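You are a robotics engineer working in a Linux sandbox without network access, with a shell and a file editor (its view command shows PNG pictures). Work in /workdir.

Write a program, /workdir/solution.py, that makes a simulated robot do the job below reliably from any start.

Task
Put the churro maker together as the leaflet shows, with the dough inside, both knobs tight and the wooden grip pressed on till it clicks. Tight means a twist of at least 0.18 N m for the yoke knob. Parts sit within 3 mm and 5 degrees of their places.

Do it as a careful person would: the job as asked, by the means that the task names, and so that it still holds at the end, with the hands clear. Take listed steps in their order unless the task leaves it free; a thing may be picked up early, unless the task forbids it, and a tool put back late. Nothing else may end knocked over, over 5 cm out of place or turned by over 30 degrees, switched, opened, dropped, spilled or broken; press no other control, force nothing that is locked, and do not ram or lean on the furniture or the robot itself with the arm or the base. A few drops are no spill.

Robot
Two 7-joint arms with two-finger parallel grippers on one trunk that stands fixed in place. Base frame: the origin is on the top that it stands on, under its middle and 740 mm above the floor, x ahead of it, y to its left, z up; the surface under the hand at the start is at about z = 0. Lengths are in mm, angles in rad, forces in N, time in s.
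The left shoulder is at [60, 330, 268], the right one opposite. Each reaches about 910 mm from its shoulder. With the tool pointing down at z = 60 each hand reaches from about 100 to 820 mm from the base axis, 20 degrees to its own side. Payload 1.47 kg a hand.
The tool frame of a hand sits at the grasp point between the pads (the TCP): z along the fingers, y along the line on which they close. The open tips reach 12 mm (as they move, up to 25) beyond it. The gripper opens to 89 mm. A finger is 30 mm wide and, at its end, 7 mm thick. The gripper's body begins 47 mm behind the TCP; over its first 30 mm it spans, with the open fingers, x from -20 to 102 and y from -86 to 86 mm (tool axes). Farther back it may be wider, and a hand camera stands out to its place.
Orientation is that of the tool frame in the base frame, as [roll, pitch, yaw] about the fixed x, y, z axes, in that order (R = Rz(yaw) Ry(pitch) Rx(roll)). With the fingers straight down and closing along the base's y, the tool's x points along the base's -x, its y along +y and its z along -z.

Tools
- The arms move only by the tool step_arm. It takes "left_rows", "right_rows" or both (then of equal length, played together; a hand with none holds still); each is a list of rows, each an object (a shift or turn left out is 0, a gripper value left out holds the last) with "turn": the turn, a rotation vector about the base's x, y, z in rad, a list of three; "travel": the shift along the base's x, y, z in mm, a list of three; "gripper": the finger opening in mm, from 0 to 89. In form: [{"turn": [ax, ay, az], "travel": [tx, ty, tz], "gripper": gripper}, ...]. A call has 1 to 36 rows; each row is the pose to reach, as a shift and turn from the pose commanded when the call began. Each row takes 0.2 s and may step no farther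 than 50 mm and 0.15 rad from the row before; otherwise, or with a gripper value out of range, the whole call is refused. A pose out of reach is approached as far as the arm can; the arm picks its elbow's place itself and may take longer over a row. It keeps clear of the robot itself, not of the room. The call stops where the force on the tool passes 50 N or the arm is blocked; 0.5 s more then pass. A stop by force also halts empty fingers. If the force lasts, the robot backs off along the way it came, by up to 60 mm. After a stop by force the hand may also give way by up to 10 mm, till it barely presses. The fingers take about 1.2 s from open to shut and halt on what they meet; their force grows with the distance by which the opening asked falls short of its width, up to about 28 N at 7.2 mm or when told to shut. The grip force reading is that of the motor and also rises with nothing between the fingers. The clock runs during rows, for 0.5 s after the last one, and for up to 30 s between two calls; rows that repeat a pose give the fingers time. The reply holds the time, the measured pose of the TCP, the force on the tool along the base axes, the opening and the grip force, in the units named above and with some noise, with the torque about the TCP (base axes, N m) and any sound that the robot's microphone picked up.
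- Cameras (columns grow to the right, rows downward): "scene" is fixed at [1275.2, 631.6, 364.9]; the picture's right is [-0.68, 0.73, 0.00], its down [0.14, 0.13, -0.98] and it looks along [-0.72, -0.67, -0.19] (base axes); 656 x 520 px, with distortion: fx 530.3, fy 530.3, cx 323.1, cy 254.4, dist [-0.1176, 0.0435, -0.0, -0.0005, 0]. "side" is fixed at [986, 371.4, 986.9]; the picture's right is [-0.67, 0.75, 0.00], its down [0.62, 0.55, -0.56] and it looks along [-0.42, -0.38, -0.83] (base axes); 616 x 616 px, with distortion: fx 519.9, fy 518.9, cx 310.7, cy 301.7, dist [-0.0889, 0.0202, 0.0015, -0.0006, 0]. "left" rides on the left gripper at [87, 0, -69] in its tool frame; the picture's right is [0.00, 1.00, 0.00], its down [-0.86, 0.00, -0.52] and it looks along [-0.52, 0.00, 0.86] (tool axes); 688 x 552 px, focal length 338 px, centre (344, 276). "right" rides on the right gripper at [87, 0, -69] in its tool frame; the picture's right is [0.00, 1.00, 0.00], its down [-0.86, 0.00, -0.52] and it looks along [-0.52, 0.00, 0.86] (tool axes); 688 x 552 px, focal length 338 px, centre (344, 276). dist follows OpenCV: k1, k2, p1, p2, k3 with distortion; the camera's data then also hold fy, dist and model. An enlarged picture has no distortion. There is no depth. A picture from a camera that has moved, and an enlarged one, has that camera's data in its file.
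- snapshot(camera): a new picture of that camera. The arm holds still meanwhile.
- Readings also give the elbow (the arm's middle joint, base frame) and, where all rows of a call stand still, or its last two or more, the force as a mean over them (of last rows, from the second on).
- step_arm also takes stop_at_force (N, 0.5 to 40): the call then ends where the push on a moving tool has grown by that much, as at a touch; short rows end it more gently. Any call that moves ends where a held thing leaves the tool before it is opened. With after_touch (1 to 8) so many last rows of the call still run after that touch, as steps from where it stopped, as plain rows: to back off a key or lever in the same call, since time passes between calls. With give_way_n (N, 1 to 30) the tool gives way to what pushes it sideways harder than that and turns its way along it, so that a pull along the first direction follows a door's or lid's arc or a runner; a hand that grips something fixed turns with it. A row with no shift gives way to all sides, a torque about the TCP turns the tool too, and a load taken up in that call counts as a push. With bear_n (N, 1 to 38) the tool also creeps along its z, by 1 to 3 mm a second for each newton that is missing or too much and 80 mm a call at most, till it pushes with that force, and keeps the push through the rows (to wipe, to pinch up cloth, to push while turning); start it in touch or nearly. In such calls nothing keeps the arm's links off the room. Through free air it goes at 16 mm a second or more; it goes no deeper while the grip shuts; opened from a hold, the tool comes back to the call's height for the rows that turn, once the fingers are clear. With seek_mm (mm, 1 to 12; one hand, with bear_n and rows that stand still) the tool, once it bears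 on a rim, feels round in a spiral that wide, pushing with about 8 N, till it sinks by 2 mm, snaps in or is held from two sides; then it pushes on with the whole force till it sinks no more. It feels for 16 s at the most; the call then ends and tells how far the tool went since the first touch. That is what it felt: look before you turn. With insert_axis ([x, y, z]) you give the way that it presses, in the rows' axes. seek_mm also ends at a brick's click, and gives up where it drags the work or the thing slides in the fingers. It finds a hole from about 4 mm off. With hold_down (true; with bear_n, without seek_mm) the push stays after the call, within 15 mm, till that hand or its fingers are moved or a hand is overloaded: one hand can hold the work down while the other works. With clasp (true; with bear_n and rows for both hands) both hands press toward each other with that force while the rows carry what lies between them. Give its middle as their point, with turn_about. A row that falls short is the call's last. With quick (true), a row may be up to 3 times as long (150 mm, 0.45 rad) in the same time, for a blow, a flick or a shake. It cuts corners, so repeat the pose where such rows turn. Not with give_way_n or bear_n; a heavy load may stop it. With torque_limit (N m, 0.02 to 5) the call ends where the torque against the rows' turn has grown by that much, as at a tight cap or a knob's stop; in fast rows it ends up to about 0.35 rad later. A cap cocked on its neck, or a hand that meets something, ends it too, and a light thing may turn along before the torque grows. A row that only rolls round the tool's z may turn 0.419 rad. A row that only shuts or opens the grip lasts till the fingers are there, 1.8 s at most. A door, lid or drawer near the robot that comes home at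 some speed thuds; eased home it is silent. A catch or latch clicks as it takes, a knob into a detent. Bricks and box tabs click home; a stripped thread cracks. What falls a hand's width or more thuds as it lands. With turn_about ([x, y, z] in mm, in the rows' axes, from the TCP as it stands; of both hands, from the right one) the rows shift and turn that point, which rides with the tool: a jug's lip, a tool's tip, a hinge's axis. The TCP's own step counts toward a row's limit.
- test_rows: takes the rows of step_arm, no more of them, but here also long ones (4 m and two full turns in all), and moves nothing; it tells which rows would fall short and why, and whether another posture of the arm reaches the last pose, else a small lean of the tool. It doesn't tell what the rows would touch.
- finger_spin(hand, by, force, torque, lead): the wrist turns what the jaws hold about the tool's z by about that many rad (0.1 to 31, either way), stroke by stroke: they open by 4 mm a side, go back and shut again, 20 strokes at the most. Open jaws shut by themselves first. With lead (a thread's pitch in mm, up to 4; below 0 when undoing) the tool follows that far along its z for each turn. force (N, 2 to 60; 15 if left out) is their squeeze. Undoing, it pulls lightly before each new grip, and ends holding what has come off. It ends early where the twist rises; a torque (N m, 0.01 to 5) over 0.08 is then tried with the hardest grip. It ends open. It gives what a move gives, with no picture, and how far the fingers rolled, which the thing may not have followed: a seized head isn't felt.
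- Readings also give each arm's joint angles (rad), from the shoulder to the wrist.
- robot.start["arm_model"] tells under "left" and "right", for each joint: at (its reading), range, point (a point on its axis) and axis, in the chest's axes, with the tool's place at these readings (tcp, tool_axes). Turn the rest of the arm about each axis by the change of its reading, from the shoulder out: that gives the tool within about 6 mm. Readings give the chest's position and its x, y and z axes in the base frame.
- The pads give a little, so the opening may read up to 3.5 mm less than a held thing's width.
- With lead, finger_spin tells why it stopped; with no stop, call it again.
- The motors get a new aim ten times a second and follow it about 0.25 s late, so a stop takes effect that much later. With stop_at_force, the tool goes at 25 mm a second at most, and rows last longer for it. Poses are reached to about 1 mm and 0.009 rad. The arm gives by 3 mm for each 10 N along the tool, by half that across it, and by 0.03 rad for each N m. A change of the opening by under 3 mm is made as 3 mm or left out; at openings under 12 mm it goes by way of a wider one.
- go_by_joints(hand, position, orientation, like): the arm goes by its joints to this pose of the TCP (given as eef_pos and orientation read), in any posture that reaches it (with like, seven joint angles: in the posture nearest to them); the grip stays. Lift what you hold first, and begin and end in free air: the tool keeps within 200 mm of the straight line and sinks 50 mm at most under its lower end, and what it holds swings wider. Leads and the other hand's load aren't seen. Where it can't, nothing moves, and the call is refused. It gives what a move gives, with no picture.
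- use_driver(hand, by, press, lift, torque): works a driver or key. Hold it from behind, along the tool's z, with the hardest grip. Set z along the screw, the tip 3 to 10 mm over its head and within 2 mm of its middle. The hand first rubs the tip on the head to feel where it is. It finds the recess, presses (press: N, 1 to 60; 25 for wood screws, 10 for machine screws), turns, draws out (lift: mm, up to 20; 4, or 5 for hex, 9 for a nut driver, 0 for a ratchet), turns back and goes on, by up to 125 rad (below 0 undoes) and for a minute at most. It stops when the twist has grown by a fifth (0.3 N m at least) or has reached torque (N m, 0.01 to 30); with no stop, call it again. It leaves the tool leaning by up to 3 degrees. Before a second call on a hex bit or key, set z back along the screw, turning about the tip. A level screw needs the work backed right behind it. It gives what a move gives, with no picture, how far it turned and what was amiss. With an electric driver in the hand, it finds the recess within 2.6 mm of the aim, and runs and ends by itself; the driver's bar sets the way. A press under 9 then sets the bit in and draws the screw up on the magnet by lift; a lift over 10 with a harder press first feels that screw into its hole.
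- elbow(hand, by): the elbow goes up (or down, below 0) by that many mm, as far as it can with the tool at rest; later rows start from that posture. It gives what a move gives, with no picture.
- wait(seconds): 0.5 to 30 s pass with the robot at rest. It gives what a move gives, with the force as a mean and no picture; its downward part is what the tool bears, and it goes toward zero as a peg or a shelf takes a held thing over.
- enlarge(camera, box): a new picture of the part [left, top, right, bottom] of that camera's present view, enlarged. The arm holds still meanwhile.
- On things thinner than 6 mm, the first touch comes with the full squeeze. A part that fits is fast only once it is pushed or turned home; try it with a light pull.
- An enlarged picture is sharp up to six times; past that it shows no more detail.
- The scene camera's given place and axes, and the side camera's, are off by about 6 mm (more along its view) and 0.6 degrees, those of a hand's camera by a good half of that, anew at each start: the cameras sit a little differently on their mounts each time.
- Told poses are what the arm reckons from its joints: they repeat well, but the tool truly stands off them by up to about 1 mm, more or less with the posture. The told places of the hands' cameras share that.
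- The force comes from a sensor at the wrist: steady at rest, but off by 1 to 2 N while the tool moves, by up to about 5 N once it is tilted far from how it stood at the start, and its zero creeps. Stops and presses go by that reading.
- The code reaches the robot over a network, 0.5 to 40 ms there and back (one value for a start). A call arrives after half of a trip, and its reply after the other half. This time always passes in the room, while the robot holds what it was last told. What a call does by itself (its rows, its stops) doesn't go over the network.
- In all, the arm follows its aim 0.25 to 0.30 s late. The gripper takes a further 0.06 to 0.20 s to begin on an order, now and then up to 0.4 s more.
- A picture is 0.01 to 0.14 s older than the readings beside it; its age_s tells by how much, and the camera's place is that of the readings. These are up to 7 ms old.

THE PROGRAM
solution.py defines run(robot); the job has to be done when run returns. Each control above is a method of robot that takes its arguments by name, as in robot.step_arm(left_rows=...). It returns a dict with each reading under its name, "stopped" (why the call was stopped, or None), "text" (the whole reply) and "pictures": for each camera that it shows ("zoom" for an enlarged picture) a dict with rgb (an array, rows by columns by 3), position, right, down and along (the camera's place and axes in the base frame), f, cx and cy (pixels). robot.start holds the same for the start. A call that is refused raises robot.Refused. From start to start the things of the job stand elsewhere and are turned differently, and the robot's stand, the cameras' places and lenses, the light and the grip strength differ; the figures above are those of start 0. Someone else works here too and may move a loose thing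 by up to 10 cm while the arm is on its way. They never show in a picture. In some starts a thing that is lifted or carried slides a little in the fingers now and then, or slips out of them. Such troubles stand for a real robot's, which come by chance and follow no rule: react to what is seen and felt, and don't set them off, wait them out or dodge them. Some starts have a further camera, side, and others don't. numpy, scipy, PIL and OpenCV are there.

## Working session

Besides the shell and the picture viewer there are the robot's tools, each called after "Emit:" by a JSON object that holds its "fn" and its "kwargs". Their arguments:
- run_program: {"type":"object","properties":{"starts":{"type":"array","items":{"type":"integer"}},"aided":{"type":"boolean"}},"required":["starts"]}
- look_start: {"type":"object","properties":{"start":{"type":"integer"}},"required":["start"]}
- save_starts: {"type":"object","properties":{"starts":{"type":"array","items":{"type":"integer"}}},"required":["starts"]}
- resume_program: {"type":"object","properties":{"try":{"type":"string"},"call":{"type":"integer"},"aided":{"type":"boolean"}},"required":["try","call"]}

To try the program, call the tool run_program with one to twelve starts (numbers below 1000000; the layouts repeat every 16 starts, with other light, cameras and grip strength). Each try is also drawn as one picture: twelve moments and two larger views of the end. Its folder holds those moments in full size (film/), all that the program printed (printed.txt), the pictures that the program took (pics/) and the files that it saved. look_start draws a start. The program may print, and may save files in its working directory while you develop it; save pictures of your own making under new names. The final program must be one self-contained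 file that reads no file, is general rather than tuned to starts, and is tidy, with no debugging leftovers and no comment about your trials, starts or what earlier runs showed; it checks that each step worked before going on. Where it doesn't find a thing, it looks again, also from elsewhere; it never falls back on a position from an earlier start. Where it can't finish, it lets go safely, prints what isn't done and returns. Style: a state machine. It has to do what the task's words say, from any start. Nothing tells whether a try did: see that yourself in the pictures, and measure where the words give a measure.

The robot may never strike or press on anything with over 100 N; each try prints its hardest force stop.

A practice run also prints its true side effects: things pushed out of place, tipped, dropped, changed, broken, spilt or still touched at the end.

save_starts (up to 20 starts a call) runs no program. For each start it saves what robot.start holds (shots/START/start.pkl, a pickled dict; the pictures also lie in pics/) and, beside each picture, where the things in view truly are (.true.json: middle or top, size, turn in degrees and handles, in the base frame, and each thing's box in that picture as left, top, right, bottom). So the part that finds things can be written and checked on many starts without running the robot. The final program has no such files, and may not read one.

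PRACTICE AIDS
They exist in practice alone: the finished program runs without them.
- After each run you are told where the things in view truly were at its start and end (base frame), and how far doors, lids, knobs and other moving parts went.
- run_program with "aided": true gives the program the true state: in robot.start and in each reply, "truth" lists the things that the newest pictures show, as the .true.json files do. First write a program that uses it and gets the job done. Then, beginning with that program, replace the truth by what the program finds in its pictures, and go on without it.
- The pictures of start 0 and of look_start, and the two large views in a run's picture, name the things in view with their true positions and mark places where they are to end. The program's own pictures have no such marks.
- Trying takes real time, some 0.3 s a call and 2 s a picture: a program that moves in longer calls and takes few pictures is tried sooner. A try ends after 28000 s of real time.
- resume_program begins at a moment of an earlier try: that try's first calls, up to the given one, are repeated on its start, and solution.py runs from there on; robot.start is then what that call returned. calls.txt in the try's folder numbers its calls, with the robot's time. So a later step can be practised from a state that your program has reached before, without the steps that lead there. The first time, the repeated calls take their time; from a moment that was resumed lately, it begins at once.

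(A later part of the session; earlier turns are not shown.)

```bash
cd /workdir/dev; cat p7_cell.py dbg.py p4_find.py
```

```text
# ---------------------------------------------------------------- moving about and looking

# Rounds of tool poses (x, y, yaw, lean) from which the right hand's camera overlooks the table.
OVERVIEWS = [[pose([x, y, 320], tool_axes(yaw, [0, -lean, 0])) for x, y, yaw, lean in spots] for spots in (
    ((330, -40, 0, 0.1), (540, -40, 0, 0.15), (690, -40, 0, 0.5)),
    ((640, -60, 1.9, 0.3), (420, -130, 1.7, 0), (240, -130, 1.5, 0)),
    ((260, 60, -0.7, 0), (420, 40, -1.4, 0), (620, -20, -1.4, 0.3)))]
# Loose things may have been moved, so the hands travel above the tallest of them everywhere.
LOOSE_LAYER = Shape([box("grey", (-200, 1100), (-700, 700), (0, 100))]), pose()
# How a part may have moved in the fingers, in the tool's axes: only along them, or every way that the pads allow.
ALONG_FINGERS = np.array([1e-3, 0.5, 4, 1e-5, 1e-5, 0.01])
BETWEEN_PADS = np.array([4, 0.5, 4, 1e-5, 0.1, 0.01])


class Workcell:
    """The two arms, of which one works at a time, and what they know of the scene."""

    def __init__(self, robot, parts):
        self.arms = {hand: Arm(robot, hand) for hand in SIDES}
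        self.arm = self.arms["left"]
        self.scene = Scene(parts)
        self.load = self.hold = None    # the part in the hand, and its pose in the tool's frame

    def way_to(self, goal):
        points = gripper_shape(round(self.arm.opening)).skin
        if self.load:
            points = np.vstack([points, apply(self.hold, self.load.kind.shape.skin)])
        return route(self.arm.hand, self.arm.aim, goal, points, self.scene.things() + [LOOSE_LAYER])

    def can_reach(self, *goals):
        return self.arm.can_follow(self.way_to(goals[0]) + list(goals[1:]))

    def travel(self, goal, opening=None):
        self.arm.follow(self.way_to(goal), 30.0 if self.load else 45.0, opening)

    def back_off(self, length):
        """Draws the tool back along its fingers."""
        self.arm.follow([self.arm.aim @ pose(-length * UP)], 15.0)

    def park(self):
        outward = -SIDES[self.arm.hand] * 0.85
        self.travel(pose(SHOULDERS[self.arm.hand] + turn(UP * outward) @ [270, 0, 62], tool_axes(outward)), 89)

    def use(self, hand):
        """Changes over to a hand; the first time, it gets to know its camera."""
        if hand != self.arm.hand:
            self.park()
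            self.arm = self.arms[hand]
            self.arm.rest(0.5)
        if self.arm.frame is None and self.scene.frame is not None:
            self.calibrate()

    def calibrate(self):
        frame, arm, views = self.scene.frame, self.arm, []
        roll = wrist_roll(arm.hand, arm.aim)
        for yaw in np.copysign(2.0, roll) * np.array([1, 0, -1]):
            self.travel(pose(frame[:3, 3] + 258 * UP, tool_axes(bearing(arm.hand, frame) + yaw)), 89)
            views.append(arm.close_up(apply(frame, [[0, 0, 73]]), 125))
        if arm.lens.wood is None:
            views[1].learn_wood()
        found, share = calibrate(views, frame)
        if share < 0.4:
            raise Setback("the frame does not show as it should")
        arm.frame = found

    def overview(self, tools):
        self.use("right")
        views = []
        for tool in tools:
            self.travel(tool, 89)
            views.append(self.arm.snapshot())
        return views

    def survey(self):
        """Finds the frame, what else stands fixed, and the parts that show from above."""
        scene, views = self.scene, []
        for tools in OVERVIEWS:
            views += self.overview(tools)
            views[1].learn_wood()
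            scene.frame = find_frame(views)
            if scene.frame is not None:
                break
        else:
            raise Setback("the frame is not to be seen")
        self.calibrate()
        scene.frame = self.arm.frame
        scene.board = find_board(views, scene.frame)
        leaflet = find_leaflet(views)
        scene.fixtures = [*ROBOT, (FRAME, scene.frame)] + ([] if leaflet is None else [(LEAFLET, leaflet)])
        rings = search(RING, None, (0,), views, scene.ground, scene.fixtures, TABLE[scene.ground(TABLE) > 0])
        scene.fixtures += [(RING, at) for score, at in rings[:1] if score > FOUND]
        for part in sorted(scene.parts, key=lambda part: (part.kind.colour is None, -part.kind.shape.radius)):
            self.find(part, views, TABLE, part.kind.tilts if part.kind.colour else (0,))

    def find(self, part, views, tiles, tilts=None):
        """Looks for a part over the tiles; tells whether it is there."""
        kind, scene = part.kind, self.scene
        lifts = (0,) if kind.is_round else (0, -SUPPORTS.corners[:, 2].min())
        part.at = None
        for score, at in search(kind.shape, kind.colour, tilts or kind.tilts, views, scene.ground, scene.things(),
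                                tiles, lifts):
            middle = apply(at, kind.shape.middle)
            if score > FOUND and all(np.linalg.norm(middle - place) > 15 for place in part.ruled_out):
                part.at, part.last_seen = at, middle
                return True
        return False

    def look_at(self, point, part=None, elsewhere=False):
        """Takes the camera to where it sees the point; if asked, well away from where it is now."""
        def sight(tool):
            return unit(point - apply(tool, CAMERA_PLACE))

        tools = (tool for tool in viewpoints(self.arm.hand, point, self.arm.aim, self.scene, part)
                 if not elsewhere or sight(tool) @ sight(self.arm.aim) < np.cos(0.5))
        tool = next(filter(self.can_reach, islice(tools, 12)), None)
        if tool is not None:
            self.travel(tool, 89)
        return tool is not None

    def hunt(self, part):
        """Looks for a part about the place where it was last, then over the whole table from three sides."""
        if part.last_seen is not None:
            spot, views = part.last_seen * [1, 1, 0] + 90 * UP, []
            for again in (False, True):
                if self.look_at(spot, elsewhere=again):
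                    views.append(self.arm.snapshot())
            if self.find(part, views, tiles_near(spot, 180)):
                return
        for tools in OVERVIEWS:
            if self.find(part, self.overview(tools), TABLE):
                return
        part.ruled_out.clear()
        raise Setback(f"the {part.kind.name} is not to be seen")

    def pinpoint(self, part):
        """Looks closely at a part from two sides; tells whether it lies where it was thought to."""
        middle, corners, views = part.middle, apply(part.at, part.kind.shape.corners), []
        for again in (False, True):
            if self.look_at(middle, part, again):
                views += [self.arm.snapshot(), self.arm.close_up(corners, 15)]
        if not self.find(part, views, middle[None]):
            part.ruled_out.append(middle)
            self.find(part, views[-2:], tiles_near(middle, 150))
            return False
        self.check_neighbours(part, views[::2])
        return True

    def check_neighbours(self, part, views):
        """Brings the places of the loose parts about this one up to date."""
        for other in self.scene.parts:
            if other is part or other.done:
                continue
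            if other.at is not None:
                hiders = self.scene.things(without=other)
                seeing = [view for view in views if in_sight(view, other.middle[None], [view.fingers, *hiders])[0]]
                if (np.linalg.norm(other.middle - part.middle) > 220 or not seeing
                        or agreement(*other.thing, seeing, hiders) > 0.25):
                    continue
            known = other.at
            if not self.find(other, views, tiles_near(part.middle if known is None else other.middle, 130)):
                other.at = known

    def best_hand(self, part):
        """The hand that takes a part most easily, with a liking for the one at work."""
        def cost(hand):
            grasp = next(grasps(hand, part, self.scene), None)
            span = np.linalg.norm(part.middle - SHOULDERS[hand])
            return (grasp.cost if grasp else 1000 + span / 10) + 15 * (hand != self.arm.hand)
        return min(SIDES, key=cost)

    def measure_hold(self, view):
        """Finds how the load sits in the fingers; gives its pose."""
        kind = self.load.kind
        shape = squeezed(DOUGH, view.opening / kind.width) if kind is DOUGH_KIND else kind.shape
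        found = []
        for sag in (0, 4, 8, 12, 16, 20, -4, -8):
            for freedom, doubt in ((ALONG_FINGERS, 0.0), (BETWEEN_PADS, 0.07)):
                at, _ = fit(shape, shifted(view.tool @ self.hold, -sag * UP), [view], freedom,
                            (4, 3, 2, 1.2, 0.8, 0.5), axes=view.tool[:3, :3])
                found.append((agreement(shape, at, [view]) - doubt, at))
            score, at = max(found, key=lambda item: item[0])
            if score > 0.65:
                break
        if score < 0.35:
            raise Setback(f"the {kind.name} does not show in the fingers")
        self.hold = inverse(view.tool) @ at
        return at


# ---- dev logging (not part of the final program)
import time as _time
np.set_printoptions(precision=2, suppress=True, linewidth=200)
_T = {"truth": [], "t": 0.0, "job": None}
_NAMES = {"nozzle": "star nozzle", "barrel": "dough barrel", "dough": "roll of dough", "plunger": "plunger", "yoke": "yoke bar", "knob": "yoke knob", "grip": "plunger grip"}
_SHAPES = {id(k.shape): k.name for k in (NOZZLE_KIND, BARREL_KIND, DOUGH_KIND, PLUNGER_KIND, YOKE_KIND, KNOB_KIND, GRIP_KIND)}
_SHAPES[id(FRAME)] = "frame"
def _fmt(p):
    return "%s tilt %.1f yaw %.0f" % (p[:3, 3].round(1), np.degrees(min(tilt_of(p), np.pi - tilt_of(p))), np.degrees(heading(p[:, 0])))
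def _truth(name, near):
    T = [t for t in _T["truth"] if t["name"] == _NAMES.get(name)]
    if not T: return ""
    t = min(T, key=lambda t: np.linalg.norm(np.array(t["centre"]) - near))
    return " | true err %s tilt %s" % ((near - t["centre"]).round(1), t["tilt"])
class _Robot:
    def __init__(s, r): s._r = r; s.start = r.start; s.Refused = r.Refused; s.n = 0
    def __getattr__(s, name):
        f = getattr(s._r, name)
        def call(**k):
            r = f(**k); s.n += 1
            if r.get("truth"): _T["truth"] = r["truth"]
            _T["t"] = r.get("time", _T["t"])
            notes = [l[:110] for l in r["text"].split("\n") if l.startswith(("heard", "stopped", "fingers rolled"))]
            if name == "test_rows" and "short" in r["text"]: print("    test:", r["text"][:160])
            if notes or "stop_at_force" in k or "bear_n" in k or _T.get("loud"):
                h = _T["job"].arm.hand
                if h + "_eef_pos" in r: print("    #%d %s p %s F %s T %s w %s sq %s %s" % (s.n, name, r[h + "_eef_pos"], r[h + "_ft_force"], r[h + "_torque"], r[h + "_width"], r[h + "_finger_force"], notes))
            return r
        return call
def _wrap_state(name):
    f = getattr(Job, name)
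    def g(self):
        print("[%6.1f #%d cpu %.0f] %s %s %s" % (_T["t"], self.robot.n, _time.process_time(), name.upper(), self.part.kind.name if self.part else "", self.arm.hand), flush=True)
        _T["state"] = name; _T["loud"] = name in ("press",)
        r = f(self)
        if name == "survey":
            print("    frame", _fmt(self.scene.frame), [(p.kind.name, None if p.at is None else p.middle.round().tolist()) for p in self.parts])
        if name == "locate": print("    at", _fmt(self.part.at), _truth(self.part.kind.name, self.part.middle))
        if name == "grasp": print("    cost %.0f hold %s w %.1f sq %.1f F %s" % (self.taken.cost, _fmt(self.cell.hold), self.arm.opening, self.arm.squeeze, self.arm.force))
        return r
    setattr(Job, name, g)
for _s in State:
    if _s is not State.END: _wrap_state(_s.name.lower())
_agreement, _search = agreement, search
def search(shape, *a, **k):
    _T["quiet"] = True
    r = _search(shape, *a, **k)
    _T["quiet"] = False
    print("    search", _SHAPES.get(id(shape)), [(round(float(s), 2), apply(at, shape.middle).round().tolist(), round(np.degrees(tilt_of(at)))) for s, at in r[:3]])
    return r
_N = [0]
import pickle as _pickle
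def _save(v, file, **more):
    job = _T["job"]
    _pickle.dump(dict(png=cv2.imencode(".png", v.rgb)[1], f=v.focal, centre=v.centre, told=v.told, tool=v.tool, opening=v.opening, offset=v.lens.offset, wood=v.lens.wood,
        state=_T["state"], part=job.part and job.part.kind.name, hold=job.cell.hold, seat=job.seat, frame=job.arm.frame, board=job.scene.board, hand=job.arm.hand, truth=_T["truth"], call=job.robot.n,
        parts=[(p.kind.name, p.at, p.done) for p in job.parts], **more), open(file + ".pkl", "wb"))
_view = Arm.view
def _kept(self, picture):
    v = _view(self, picture); _save(v, "shot_%04d" % _T["job"].robot.n); return v
Arm.view = _kept
def agreement(shape, at, views, others=()):
    s = _agreement(shape, at, views, others)
    if not _T.get("quiet") and len(views) == 1 and not views[0].is_wide:
        v = views[0]; im = v.rgb.copy(); _N[0] += 1
        for u in v.project(outline(v, shape, at, shape.radius / 20, [v.fingers, *others])[0]): cv2.circle(im, (int(u[0] * 16), int(u[1] * 16)), 18, (0, 255, 0), -1, cv2.LINE_AA, 4)
        name = _SHAPES.get(id(shape), "dough"); cv2.imwrite("fit_%03d_%s.jpg" % (_N[0], name), im[:, :, ::-1])
        print("    fit_%03d %s %.2f %s | in tool %s%s" % (_N[0], name, s, _fmt(at), _fmt(inverse(v.tool) @ at), _truth(name, apply(at, shape.middle))))
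    return s
def run(robot):
    job = _T["job"] = Job(_Robot(robot))
    job.run()


# ---------------------------------------------------------------- finding things

TILE = 50.0
TABLE = np.array(list(product(np.arange(50, 1001, TILE), np.arange(-425, 401, TILE), [0.0])))
FOUND = 0.42


def tiles_near(point, radius):
    return TABLE[np.linalg.norm((TABLE - point)[:, :2], axis=1) < radius]


def rests(shape, tilts):
    """The axes that a shape may have as it lies about."""
    if not shape.blocks[0].rounding:
        return [turn(UP * angle) for angle in np.arange(24) * np.pi / 24]
    return [turn(UP * angle) @ turn([0, np.radians(tilt), 0])
            for tilt in tilts for angle in (np.arange(12) * np.pi / 6 if tilt % 180 else [0.0])]


def colour_spots(view, shape, at):
    """For each colour of the shape, points on it that the view should show."""
    spots = []
    for block in shape.blocks:
        if block.colour in COLOURS:
            local = block.middle + 0.75 * (block.skin[::len(block.skin) // 40 + 1] - block.middle)
            points = apply(at, local)
            if len(shape.blocks) > 1:
                points = points[~covered(view, points, view.project(points), shape, at, block)]
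            spots.append((block.colour, points))
    return spots


def agreement(shape, at, views, others=()):
    """How well edges and colours in the views bear out a shape at that pose, from 0 to 1."""
    total = weight = 0.0
    for view in views:
        hiders = [view.fingers, *others]
        points, normals = outline(view, shape, at, shape.radius / 16, hiders)
        if len(points) < 30:
            continue
        scale = np.median(view.scale(points))
        slack = max(1.0, 0.5 * scale)
        offsets, clear = find_edges(view, view.project(points), normals, 2 * slack)
        likeness = [np.zeros(0)]
        for colour, spots in colour_spots(view, shape, at):
            spots = spots[in_sight(view, spots, hiders)]
            if len(spots):
                likeness.append(sample(view.match(colour), view.project(spots)))
        likeness = np.concatenate(likeness)
        colours = min(1.0, 0.15 + 1.2 * likeness.mean()) if len(likeness) else 1.0
        total += len(points) * scale * colours * np.mean(clear * np.exp(-0.5 * (offsets / slack) ** 2))
        weight += len(points) * scale
    return total / weight if weight else 0.0


def slide(view, shape, at, ground, span=TILE / 2, unexplained=None):
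    """Tries a shape at level shifts of up to span, each raised onto the ground; gives the best score and pose."""
    rise = UP * ground(apply(at, shape.middle))
    at = shifted(at, rise)
    points, normals = outline(view, shape, at, shape.radius / 9, [view.fingers])
    if len(points) < 25:
        return 0.0, at
    marks = np.linspace(-span, span, int(span * np.clip(view.scale(at[:3, 3]), 0.8, 2)) + 1)
    shifts = np.stack(np.meshgrid(marks, marks, [0.0]), -1).reshape(-1, 3) - rise
    shifts[:, 2] += ground(apply(at, shape.middle) + shifts)
    moves = shifts @ view.camera[:3, :3]

    def cells(spots):
        local = apply(inverse(view.camera), spots)[:, None] + moves
        pixels = view.centre + 0.5 + view.focal * local[..., :2] / np.maximum(local[..., 2:], 5.0)
        return tuple(np.clip(pixels[..., k], 0, view.size[k] - 1).astype(int) for k in (1, 0))

    facing = np.round(np.arctan2(normals[:, 1], normals[:, 0]) * 8 / np.pi).astype(int) % 8
    scores = view.edge_maps[(facing[:, None], *cells(points))].mean(0)
    likeness = []
    for colour, spots in colour_spots(view, shape, at):
        where = cells(spots[::2])
        likeness.append(view.match(colour)[where] * (1 if unexplained is None else unexplained[where]))
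    if sum(map(len, likeness)):
        scores *= np.minimum(1.0, 0.15 + 1.2 * np.vstack(likeness).mean(0))
    best = np.argmax(scores)
    return scores[best], shifted(at, shifts[best])


def lying_at(shape, axes, place):
    """The pose with these axes that has its middle over the place and its lowest point at height zero."""
    return pose([*(place - axes @ shape.middle)[:2], -(shape.corners @ axes[2]).min()], axes)


def silhouettes(view, things):
    """The pixels that the things take up."""
    mask = np.zeros(view.rgb.shape[:2], np.uint8)
    for shape, at in things:
        for block in shape.blocks:
            polygon = silhouette(view, block, at)
            if polygon is not None:
                cv2.fillConvexPoly(mask, polygon.astype(np.int32), 1)
    return cv2.dilate(mask, np.ones((5, 5))) > 0


def tiles_in(view, shape, colour, tiles, unexplained):
    """The tiles that the view shows well, with some unexplained pixels of the colour near them."""
    middles = tiles * [1, 1, 0] + UP * (10 + shape.middle[2] / 2)
    pixels, scale = view.project(middles), view.scale(middles)
    blobs = cv2.erode(np.uint8(unexplained & (view.match(colour) > 0.5) if colour else unexplained), np.ones((5, 5)))
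    gap = sample(cv2.distanceTransform(1 - blobs, cv2.DIST_L2, 3), pixels) / scale
    return tiles[view.shows(pixels, 0) & (scale > 0.5) & (scale < 4) & (gap < 0.7 * TILE + shape.height / 5)]


def overlap(shape, at, others):
    """Whether a shape at that pose would stand inside one of the others."""
    middle = apply(at, shape.middle)
    return any(other.distance(apply(inverse(other_at) @ at, shape.skin)).min() < -5 for other, other_at in others
               if other.distance(apply(inverse(other_at), middle)) < shape.radius)


def search(shape, colour, tilts, views, ground, others, tiles=TABLE, lifts=(0,)):
    """Looks for a shape over the tiles; gives the likeliest places as (agreement, pose), best first."""
    guesses = []
    for view in views:
        if view.is_wide:
            unexplained = ~silhouettes(view, [view.fingers, *others])
            guesses += [slide(view, shape, shifted(lying_at(shape, axes, tile), UP * lift), ground, TILE / 2, unexplained)
                        for tile in tiles_in(view, shape, colour, tiles, unexplained)
                        for axes in rests(shape, tilts) for lift in lifts]
    tried, found = [], []
    for score, at in sorted(guesses, key=lambda guess: -guess[0]):
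        if score < 0.3 or len(tried) >= 16:
            break
        rivals = [old for old in tried if abs(tilt_of(old) - tilt_of(at)) < 0.05
                  and np.linalg.norm(apply(old, shape.middle) - apply(at, shape.middle)) < 10]
        if len(rivals) >= 2 or any(np.linalg.norm(turn_between(old, at)) < 0.05 for old in rivals):
            continue
        if not overlap(shape, at, others):
            tried.append(at)
            standing = at[2, 2] > 0.999
            at, _ = fit(shape, at, views, LEVEL if standing else LYING, (4, 3, 2, 1.5, 1), others)
            found.append((agreement(shape, at, views, others) * (1.0 if standing else 0.9), at))
    return sorted(found, key=lambda item: -item[0])


def find_frame(views):
    """The frame's pose, looked for where the views show the most red; None if it is not there."""
    redness = np.zeros(len(TABLE))
    for view in views:
        pixels = view.project(TABLE + 40 * UP)
        redness += sample(cv2.blur(view.match("red"), (61, 61)), pixels) * view.shows(pixels)
    found = search(FRAME, "red", (0,), views, lambda points: flat(points) + BOARD.height, ROBOT,
                   TABLE[np.argsort(-redness)[:6]])
    if not found or found[0][0] < FOUND:
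        return None
    return pose([*found[0][1][:2, 3], BOARD.height], found[0][1][:3, :3])


def find_board(views, frame):
    """The pose of the board that the frame stands on."""
    guesses = [slide(view, BOARD, shifted(frame, -BOARD.height * UP), flat, 80.0) for view in views]
    return fit(BOARD, max(guesses, key=lambda guess: guess[0])[1], views, LEVEL, (8, 5, 3, 2), [(FRAME, frame)])[0]


def find_leaflet(views):
    """The leaflet's pose, from the edge of its white sheet that stands on the table; None if no view shows it."""
    sheets, guesses = [], []
    for view in views:
        shown = ~silhouettes(view, [view.fingers, *ROBOT])
        shown[view.last_row:] = False
        white = cv2.morphologyEx(np.uint8((view.match("white") > 0.5) & shown), cv2.MORPH_OPEN, np.ones((3, 3)))
        white = cv2.morphologyEx(white, cv2.MORPH_CLOSE, np.ones((7, 7)))
        sheet = np.zeros_like(white)
        for contour in cv2.findContours(white, cv2.RETR_EXTERNAL, cv2.CHAIN_APPROX_SIMPLE)[0]:
            if cv2.contourArea(contour) > 4000:
                hull = cv2.approxPolyDP(cv2.convexHull(contour), 2, True)
                cv2.fillConvexPoly(sheet, hull, 1)
                corners = view.on_level(hull[:, 0], 0.0)
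                for a, b in zip(corners, np.roll(corners, -1, 0)):
                    along = (b - a) * np.sign(np.cross(b - a, corners.mean(0) - a)[2])
                    axes = turn(UP * heading(along)) @ turn([-LEAFLET_LEAN, 0, 0])
                    guesses += [pose(a + 210 * unit(b - a), axes), pose(b + 210 * unit(a - b), axes)]
        sheets.append((view, shown, sheet > 0))

    def likeness(at):
        pairs = [(silhouettes(view, [(LEAFLET, at)]) & shown, sheet & shown) for view, shown, sheet in sheets]
        return sum(np.sum(a & b) for a, b in pairs) / sum(np.sum(a | b) for a, b in pairs)

    best = max(guesses, key=likeness, default=None)
    return best if best is not None and likeness(best) > 0.5 else None


def calibrate(views, at):
    """Finds the frame and the camera's offset from views of it with the hand turned different ways."""
    lens = views[0].lens
    lens.offset = np.eye(4)
    spots = [slide(view, FRAME, at, flat, 16.0)[1][:2, 3] for view in views]
    ways = np.vstack([np.hstack([np.eye(2), view.tool[:2, :2]]) for view in views])
    x, y, *error = np.linalg.lstsq(ways, np.concatenate(spots), rcond=None)[0]
    lens.offset = pose(-views[0].told[:3, :3].T @ views[0].tool[:3, :2] @ error)
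    return fit(FRAME, pose([x, y, at[2, 3]], at[:3, :3]), views, LEVEL, (3, 3, 2.5, 2, 1.5, 1, 1, 0.8), lens=lens)


def flat(points):
    return np.zeros(np.shape(points)[:-1])
```

Emit:
{"fn": "run_program", "kwargs": {"starts": [49,53,58,52], "aided": true}}

```text
start 49: the program ran to its end; ended at 309 s after 181 calls; force stops 0; side effects: none; picture: runs/018_start49/film.png
truly, at the start (base frame, mm): star nozzle middle [732.0, -145.0, 34.0], turned 162.0 degrees; dough barrel middle [695.0, -4.0, 55.0], turned 70.0 degrees; roll of dough middle [577.0, 55.0, 41.0], turned 27.0 degrees; plunger middle [323.0, -221.0, 49.0], turned -14.0 degrees; yoke bar middle [310.0, 50.0, 30.0], turned -180.0 degrees; yoke knob middle [376.0, -2.0, 23.0], turned -137.0 degrees; yoke knob middle [90.0, -70.0, 13.0], turned -82.0 degrees; plunger grip middle [180.0, -135.0, 29.0], turned 1.0 degrees; churro maker frame middle [510.0, -55.0, 98.0], turned -180.0 degrees; churro work board middle [510.0, -25.0, 19.0], turned -180.0 degrees
truly, at the end (base frame, mm): star nozzle middle [511.0, -54.0, 68.0], turned -173.0 degrees; dough barrel middle [510.0, -55.0, 115.0], turned 59.0 degrees; roll of dough middle [509.0, -54.0, 101.0], turned 19.0 degrees; plunger middle [323.0, -221.0, 49.0], turned -14.0 degrees; yoke bar middle [310.0, 50.0, 30.0], turned -180.0 degrees; yoke knob middle [376.0, -2.0, 23.0], turned -137.0 degrees; yoke knob middle [90.0, -70.0, 13.0], turned -82.0 degrees; plunger grip middle [180.0, -135.0, 29.0], turned 1.0 degrees
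1.  -0.  61.7] tilt 0.7 yaw 0 | true err [0.8 0.7 0.8] tilt 0
    fit_020 barrel 0.90 [510.8 -54.6  72.3] tilt 0.0 yaw 0 | in tool [  0.7   0.5 166.2] tilt 0.1 yaw 40 | true err [-0.2  0.4 -0.6] tilt 0
    #131 step_arm p [510.1, -54.1, 183.5] F [0.2, 0.0, -0.8] T [-0.01, 0.02, 0.0] w 34.4 sq 3.6 []
[ 245.6 #131 cpu 124] RELEASE dough right
[ 248.9 #133 cpu 124] VERIFY dough right
    fit_021 dough 0.94 [508.8 -54.4  72. ] tilt 0.0 yaw -7 | in tool [  0.6  -1.8 148.1] tilt 0.8 yaw 47 | true err [-0.2 -0.4 -0. ] tilt 0
[ 248.9 #134 cpu 124] NEXT_PART dough right
[ 248.9 #134 cpu 124] LOCATE plunger right
    search plunger [(0.78, [323.0, -222.0, 49.0], 19), (0.45, [317.0, -221.0, 49.0], 19), (0.45, [313.0, -204.0, 49.0], 18)]
    at [ 323.2 -207.     6.6] tilt 18.8 yaw -87  | true err [ 0.3 -0.5  0.2] tilt 19
[ 274.7 #150 cpu 129] GRASP plunger left
    test: left hand would fall short: row 13 (row 13: the arm is stretched; short by 10.0 mm and 0.0 rad; another posture of the arm reaches the last pose)
    test: left hand would fall short: row 12 (row 12: the arm is stretched; short by 10.0 mm and 0.0 rad; another posture of the arm reaches the last pose)
    test: left hand would fall short: row 14 (row 14: the arm is stretched; short by 8.0 mm and 0.0 rad; another posture of the arm reaches the last pose)
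    test: left hand would fall short: row 12 (row 12: the arm is stretched; short by 10.0 mm and 0.0 rad; another posture of the arm reaches the last pose)
    test: left hand would fall short: row 14 (row 14: the arm is stretched; short by 7.0 mm and 0.0 rad; another posture of the arm reaches the last pose)
    test: left hand would fall short: row 12 (row 12: the arm is stretched; short by 10.0 mm and 0.0 rad; another posture of the arm reaches the last pose)
GRASP: the arm fell short of its goal
[ 280.3 #158 cpu 129] RECOVER plunger left
RECOVER: the arm fell short of its goal
[ 283.6 #161 cpu 129] RECOVER plunger left
RECOVER: the arm fell short of its goal
[ 286.7 #164 cpu 129] RECOVER plunger left
RECOVER: the arm fell short of its goal
[ 290.0 #167 cpu 129] RECOVER plunger left
RECOVER: the arm fell short of its goal
[ 293.3 #170 cpu 129] RECOVER plunger left
RECOVER: the arm fell short of its goal
[ 296.5 #173 cpu 129] RECOVER plunger left
RECOVER: the arm fell short of its goal
[ 299.4 #176 cpu 129] RECOVER plunger left
RECOVER: the arm fell short of its goal
[ 302.3 #179 cpu 129] GIVE_UP plunger left
Not done: plunger, yoke, knob, knob, grip

start 53: the program ran to its end; ended at 956 s after 487 calls; force stops 0; side effects: none; picture: runs/018_start53/film.png
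truly, at the start (base frame, mm): star nozzle middle [693.0, -148.0, 32.0], turned 87.0 degrees; dough barrel middle [814.0, -22.0, 55.0], turned 14.0 degrees; roll of dough middle [702.0, 63.0, 41.0], turned -146.0 degrees; plunger middle [306.0, -148.0, 57.0], turned 132.0 degrees; yoke bar middle [310.0, 50.0, 30.0], turned -180.0 degrees; yoke knob middle [180.0, -180.0, 23.0], turned -28.0 degrees; yoke knob middle [236.0, -211.0, 13.0], turned 2.0 degrees; plunger grip middle [121.0, -72.0, 29.0], turned 100.0 degrees; churro maker frame middle [510.0, -55.0, 98.0], turned -180.0 degrees; churro work board middle [510.0, -25.0, 19.0], turned -180.0 degrees
truly, at the end (base frame, mm): star nozzle middle [511.0, -54.0, 68.0], turned -69.0 degrees; dough barrel middle [512.0, -54.0, 115.0], turned 25.0 degrees; roll of dough middle [512.0, -52.0, 101.0], turned -149.0 degrees; plunger middle [323.0, -252.0, 14.0], turned -141.0 degrees; yoke bar middle [310.0, 50.0, 30.0], turned -180.0 degrees; yoke knob middle [180.0, -180.0, 23.0], turned -28.0 degrees; yoke knob middle [236.0, -211.0, 13.0], turned 2.0 degrees; plunger grip middle [121.0, -72.0, 29.0], turned 100.0 degrees
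er [(0.23, [614.0, 403.0, 49.0], 19), (0.22, [549.0, 382.0, 14.0], 102), (0.2, [630.0, 383.0, 14.0], 102)]
LOCATE: the plunger is not to be seen
[ 753.7 #392 cpu 279] RECOVER plunger right
[ 764.0 #395 cpu 279] LOCATE plunger right
    search plunger [(0.38, [318.0, -251.0, 14.0], 103), (0.29, [328.0, -251.0, 14.0], 101), (0.23, [316.0, -221.0, 45.0], 0)]
    search plunger [(0.56, [318.0, -253.0, 15.0], 102), (0.33, [327.0, -224.0, 49.0], 19), (0.31, [326.0, -218.0, 49.0], 19)]
    search plunger [(0.29, [318.0, -253.0, 14.0], 102), (0.2, [313.0, -233.0, 49.0], 18), (0.18, [320.0, -252.0, 14.0], 103)]
    search plunger [(0.35, [319.0, -253.0, 14.0], 103), (0.31, [313.0, -234.0, 49.0], 18), (0.24, [306.0, -206.0, 49.0], 20)]
    search plunger [(0.39, [319.0, -250.0, 15.0], 103), (0.24, [321.0, -252.0, 14.0], 102), (0.2, [289.0, -200.0, 15.0], 104)]
    search plunger [(0.58, [319.0, -253.0, 15.0], 102), (0.35, [330.0, -247.0, 15.0], 103), (0.33, [327.0, -229.0, 49.0], 19)]
    search plunger [(0.57, [318.0, -252.0, 15.0], 102), (0.37, [331.0, -248.0, 14.0], 103), (0.34, [719.0, -449.0, 14.0], 102)]
    search plunger [(0.3, [391.0, 389.0, 14.0], 101), (0.26, [594.0, 373.0, 14.0], 102), (0.24, [553.0, 362.0, 14.0], 102)]
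LOCATE: the plunger is not to be seen
[ 849.4 #439 cpu 312] RECOVER plunger right
[ 858.6 #442 cpu 312] LOCATE plunger right
    search plunger [(0.4, [319.0, -251.0, 14.0], 103), (0.22, [318.0, -235.0, 49.0], 18), (0.22, [327.0, -251.0, 14.0], 102)]
    search plunger [(0.59, [319.0, -253.0, 15.0], 102), (0.34, [327.0, -228.0, 49.0], 19), (0.33, [331.0, -248.0, 15.0], 103)]
    search plunger [(0.3, [318.0, -253.0, 14.0], 102), (0.21, [313.0, -235.0, 48.0], 18), (0.18, [332.0, -245.0, 14.0], 103)]
    search plunger [(0.35, [318.0, -253.0, 14.0], 103), (0.3, [313.0, -235.0, 49.0], 19), (0.23, [331.0, -246.0, 14.0], 102)]
    search plunger [(0.4, [319.0, -251.0, 14.0], 103), (0.32, [328.0, -251.0, 14.0], 102), (0.27, [332.0, -245.0, 14.0], 102)]
    search plunger [(0.57, [319.0, -253.0, 15.0], 102), (0.34, [327.0, -228.0, 49.0], 19), (0.33, [327.0, -224.0, 49.0], 19)]
    search plunger [(0.56, [318.0, -253.0, 14.0], 103), (0.36, [332.0, -248.0, 14.0], 103), (0.33, [314.0, -233.0, 49.0], 20)]
    search plunger [(0.23, [548.0, 382.0, 14.0], 102), (0.22, [630.0, 383.0, 14.0], 101), (0.21, [615.0, 399.0, 49.0], 19)]
LOCATE: the plunger is not to be seen
[ 944.5 #486 cpu 347] GIVE_UP plunger right
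Not done: plunger, yoke, knob, knob, grip

start 58: the program ran to its end; ended at 896 s after 357 calls; force stops 0; side effects: none; picture: runs/018_start58/film.png
truly, at the start (base frame, mm): star nozzle middle [643.0, -129.0, 32.0], turned -147.0 degrees; dough barrel middle [861.0, 2.0, 55.0], turned -175.0 degrees; roll of dough middle [428.0, 53.0, 41.0], turned -119.0 degrees; plunger middle [381.0, -138.0, 57.0], turned -67.0 degrees; yoke bar middle [310.0, 50.0, 30.0], turned -180.0 degrees; yoke knob middle [212.0, -171.0, 23.0], turned -47.0 degrees; yoke knob middle [95.0, -3.0, 11.0], turned 129.0 degrees; plunger grip middle [181.0, -100.0, 29.0], turned 148.0 degrees; churro maker frame middle [510.0, -55.0, 98.0], turned -180.0 degrees; churro work board middle [510.0, -25.0, 19.0], turned -180.0 degrees
truly, at the end (base frame, mm): star nozzle middle [510.0, -54.0, 68.0], turned -145.0 degrees; dough barrel middle [510.0, -54.0, 115.0], turned 173.0 degrees; roll of dough middle [511.0, -54.0, 101.0], turned -140.0 degrees; plunger middle [509.0, -54.0, 175.0], turned -53.0 degrees; yoke bar middle [510.0, -54.0, 163.0], turned 180.0 degrees; yoke knob middle [566.0, -55.0, 180.0], turned -36.0 degrees; yoke knob middle [454.0, -55.0, 180.0], turned 56.0 degrees; plunger grip middle [509.0, -54.0, 223.0], turned -174.0 degrees
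ilt 0
    fit_069 grip 0.83 [277.4 -44.8  39.5] tilt 2.2 yaw -70 | in tool [-2.5  0.1 37.4] tilt 2.2 yaw -0 | true err [-1.4  1.6 -3. ] tilt 0
    #323 step_arm p [278.1, -48.7, 49.0] F [0.4, 0.1, -0.6] T [-0.04, 0.06, 0.01] w 45.1 sq 27.4 []
[ 849.9 #325 cpu 150] LOCATE grip left
    search grip [(0.74, [278.0, -49.0, 28.0], 0), (0.65, [278.0, -50.0, 29.0], 16), (0.64, [278.0, -48.0, 28.0], 16)]
    at [278.5 -48.8  12. ] tilt 0.0 yaw 4  | true err [-0.5  1.2 -0.5] tilt 0
[ 857.4 #333 cpu 154] GRASP grip left
    fit_070 grip 0.85 [278.5 -50.   12. ] tilt 0.0 yaw 3 | in tool [ 0.8  0.3 71.2] tilt 0.2 yaw -72 | true err [-0.5  0.  -0.5] tilt 0
    #338 step_arm p [278.3, -50.0, 46.6] F [0.6, 0.1, 0.2] T [-0.03, 0.1, 0.01] w 61.6 sq 0.1 []
    cost 4 hold [ 0.   0.  34.8] tilt 0.1 yaw 0 w 45.1 sq 27.7 F [ 0.5  0.1 -0.6]
[ 871.3 #340 cpu 155] CARRY grip left
[ 875.5 #342 cpu 155] INSERT grip left
    fit_071 grip 0.80 [510.  -54.8 234.8] tilt 0.2 yaw -50 | in tool [ 0.  -0.1 38.8] tilt 0.1 yaw -0 | true err [ 0.1 -0.8 -0.7] tilt 0
    fit_072 grip 0.83 [510.5 -55.5 235.3] tilt 1.5 yaw -50 | in tool [ 0.9 -0.  38.3] tilt 1.6 yaw -0 | true err [ 0.3 -1.1 -0.2] tilt 0
    fit_073 plunger 0.92 [509.9 -54.6 130. ] tilt 0.0 yaw -0 | in tool [  0.1  -0.5 143.6] tilt 0.3 yaw -50 | true err [-0.1 -0.6  0. ] tilt 0
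    #346 step_arm p [509.8, -54.7, 244.4] F [0.3, 0.1, 2.6] T [0.0, 0.05, 0.01] w 44.8 sq 27.3 []
[ 880.5 #346 cpu 155] PRESS grip left
    #347 step_arm p [510.1, -55.0, 242.1] F [0.1, 0.4, 2.9] T [-0.02, 0.06, 0.0] w 44.8 sq 27.0 []
    #348 step_arm p [510.3, -55.1, 240.0] F [0.0, 0.5, 4.2] T [-0.01, 0.09, 0.01] w 44.8 sq 27.3 []
    #349 step_arm p [510.5, -54.9, 238.3] F [0.1, 0.4, 5.6] T [-0.04, 0.09, 0.0] w 44.8 sq 27.7 []
    #350 step_arm p [510.8, -54.9, 236.5] F [-0.3, 0.5, 7.8] T [-0.02, 0.06, 0.0] w 44.8 sq 27.0 []
    #351 step_arm p [510.7, -55.2, 235.4] F [0.1, 0.4, 9.9] T [-0.01, 0.06, 0.0] w 44.8 sq 27.6 []
    #352 step_arm p [511.3, -55.9, 240.4] F [-3.8, 1.0, 23.6] T [0.0, 0.18, 0.01] w 44.8 sq 27.2 ['heard: snap']
    #353 step_arm p [509.5, -55.2, 244.0] F [0.6, -0.3, -1.1] T [-0.04, -0.02, 0.01] w 44.8 sq 27.4 []
[ 887.9 #353 cpu 155] RELEASE grip left
[ 891.2 #355 cpu 155] VERIFY grip left
    fit_074 grip 0.82 [508.6 -54.6 207. ] tilt 0.0 yaw 2 | in tool [-0.8  0.3 70.4] tilt 0.1 yaw -52 | true err [-0.4 -0.6  0.5] tilt 0
[ 891.2 #356 cpu 155] NEXT_PART grip left
[ 891.2 #356 cpu 155] FINISH  left
The churro maker is put together.

start 52: the program ran to its end; ended at 748 s after 261 calls; force stops 0; side effects: cm dough broken; picture: runs/018_start52/film.png
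truly, at the start (base frame, mm): star nozzle middle [456.0, -212.0, 20.0], turned 27.0 degrees; dough barrel middle [776.0, 18.0, 55.0], turned 165.0 degrees; roll of dough middle [537.0, 83.0, 41.0], turned 110.0 degrees; plunger middle [550.0, -180.0, 57.0], turned 8.0 degrees; yoke bar middle [310.0, 50.0, 30.0], turned 180.0 degrees; yoke knob middle [175.0, -129.0, 23.0], turned -32.0 degrees; yoke knob middle [175.0, -77.0, 23.0], turned 3.0 degrees; plunger grip middle [256.0, -88.0, 29.0], turned 84.0 degrees; churro maker frame middle [510.0, -55.0, 98.0], turned 180.0 degrees; churro work board middle [510.0, -25.0, 19.0], turned 180.0 degrees
truly, at the end (base frame, mm): star nozzle middle [511.0, -55.0, 68.0], turned -15.0 degrees; dough barrel middle [511.0, -54.0, 115.0], turned 175.0 degrees; roll of dough middle [512.0, -54.0, 95.0], turned 95.0 degrees; plunger middle [510.0, -55.0, 162.0], turned 23.0 degrees; yoke bar middle [510.0, -54.0, 163.0], turned 179.0 degrees; yoke knob middle [566.0, -55.0, 180.0], turned -10.0 degrees; yoke knob middle [454.0, -55.0, 180.0], turned -5.0 degrees; plunger grip middle [510.0, -55.0, 210.0], turned 112.0 degrees
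 -0.5] tilt 0
    #236 step_arm p [256.4, -88.0, 46.3] F [-0.9, -0.3, -0.1] T [0.01, -0.16, -0.01] w 62.1 sq 0.2 []
    cost 7 hold [ 0.   0.  34.2] tilt 0.1 yaw 0 w 45.4 sq 27.6 F [-1.  -0.5 -0.4]
[ 716.3 #238 cpu 121] CARRY grip left
[ 720.5 #240 cpu 121] INSERT grip left
    fit_044 grip 0.80 [510.9 -55.2 239. ] tilt 0.2 yaw -50 | in tool [ 0.  -0.  34.7] tilt 0.1 yaw -0 | true err [ 0.9 -0.1 -0.5] tilt 0
    fit_045 grip 0.83 [511.4 -55.7 239.4] tilt 1.7 yaw -50 | in tool [ 0.7 -0.  34.3] tilt 1.5 yaw 0 | true err [ 1.1 -0.3 -0.1] tilt 0
    fit_046 plunger 0.90 [511.3 -54.1 130. ] tilt 0.0 yaw 0 | in tool [ -0.8  -1.1 143.7] tilt 0.1 yaw -50 | true err [ 0.3  0.9 -0. ] tilt 0
    #244 step_arm p [511.8, -54.6, 240.2] F [-1.5, -0.5, 2.4] T [0.03, -0.26, 0.0] w 45.4 sq 27.6 []
[ 725.7 #244 cpu 121] PRESS grip left
    #245 step_arm p [511.3, -53.7, 238.0] F [-0.3, -1.4, 2.5] T [0.03, -0.21, -0.01] w 45.4 sq 28.1 []
    #246 step_arm p [511.7, -54.0, 235.7] F [-0.6, -0.8, 4.1] T [0.02, -0.12, -0.01] w 45.4 sq 27.4 []
    #247 step_arm p [512.1, -54.2, 233.7] F [-1.4, -0.5, 5.2] T [0.03, -0.16, 0.0] w 45.4 sq 28.0 []
    #248 step_arm p [511.7, -54.1, 231.8] F [-0.8, -0.4, 7.6] T [0.05, -0.16, -0.01] w 45.4 sq 27.9 []
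    #249 step_arm p [512.0, -54.4, 230.5] F [-1.3, 0.0, 10.2] T [0.05, -0.12, 0.0] w 45.4 sq 27.6 []
    #250 step_arm p [512.5, -54.5, 228.8] F [-1.4, 0.0, 12.1] T [0.05, -0.08, 0.0] w 45.4 sq 27.7 []
    #251 step_arm p [512.6, -54.4, 226.8] F [-1.6, 0.2, 13.6] T [0.04, -0.11, 0.0] w 45.4 sq 28.2 []
    #252 step_arm p [512.4, -54.3, 224.9] F [-1.2, -0.2, 14.1] T [0.0, -0.16, 0.0] w 45.4 sq 28.0 []
    #253 step_arm p [512.6, -54.7, 223.0] F [-1.4, -0.2, 15.7] T [0.03, -0.15, 0.0] w 45.4 sq 27.6 []
    #254 step_arm p [512.8, -54.9, 220.8] F [-3.0, -0.7, 17.8] T [0.02, -0.09, -0.01] w 45.4 sq 27.8 []
    #255 step_arm p [512.9, -55.1, 218.8] F [-3.7, -0.4, 19.4] T [0.04, -0.09, -0.01] w 45.4 sq 28.0 []
    #256 step_arm p [512.9, -55.6, 216.6] F [-3.2, -0.2, 19.7] T [0.0, -0.09, -0.04] w 45.4 sq 27.6 ['heard: snap']
    #257 step_arm p [511.5, -53.4, 240.5] F [-1.1, -0.7, -1.1] T [0.03, -0.18, -0.02] w 45.4 sq 27.1 []
[ 739.5 #257 cpu 121] RELEASE grip left
[ 742.8 #259 cpu 121] VERIFY grip left
    fit_047 grip 0.38 [512.2 -55.8 207. ] tilt 0.0 yaw -3 | in tool [ 2.1  0.5 69.9] tilt 0.2 yaw -47 | true err [ 2.2 -0.8 13.5] tilt 0
[ 742.8 #260 cpu 122] NEXT_PART grip left
[ 742.8 #260 cpu 122] FINISH  left
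The churro maker is put together.
```

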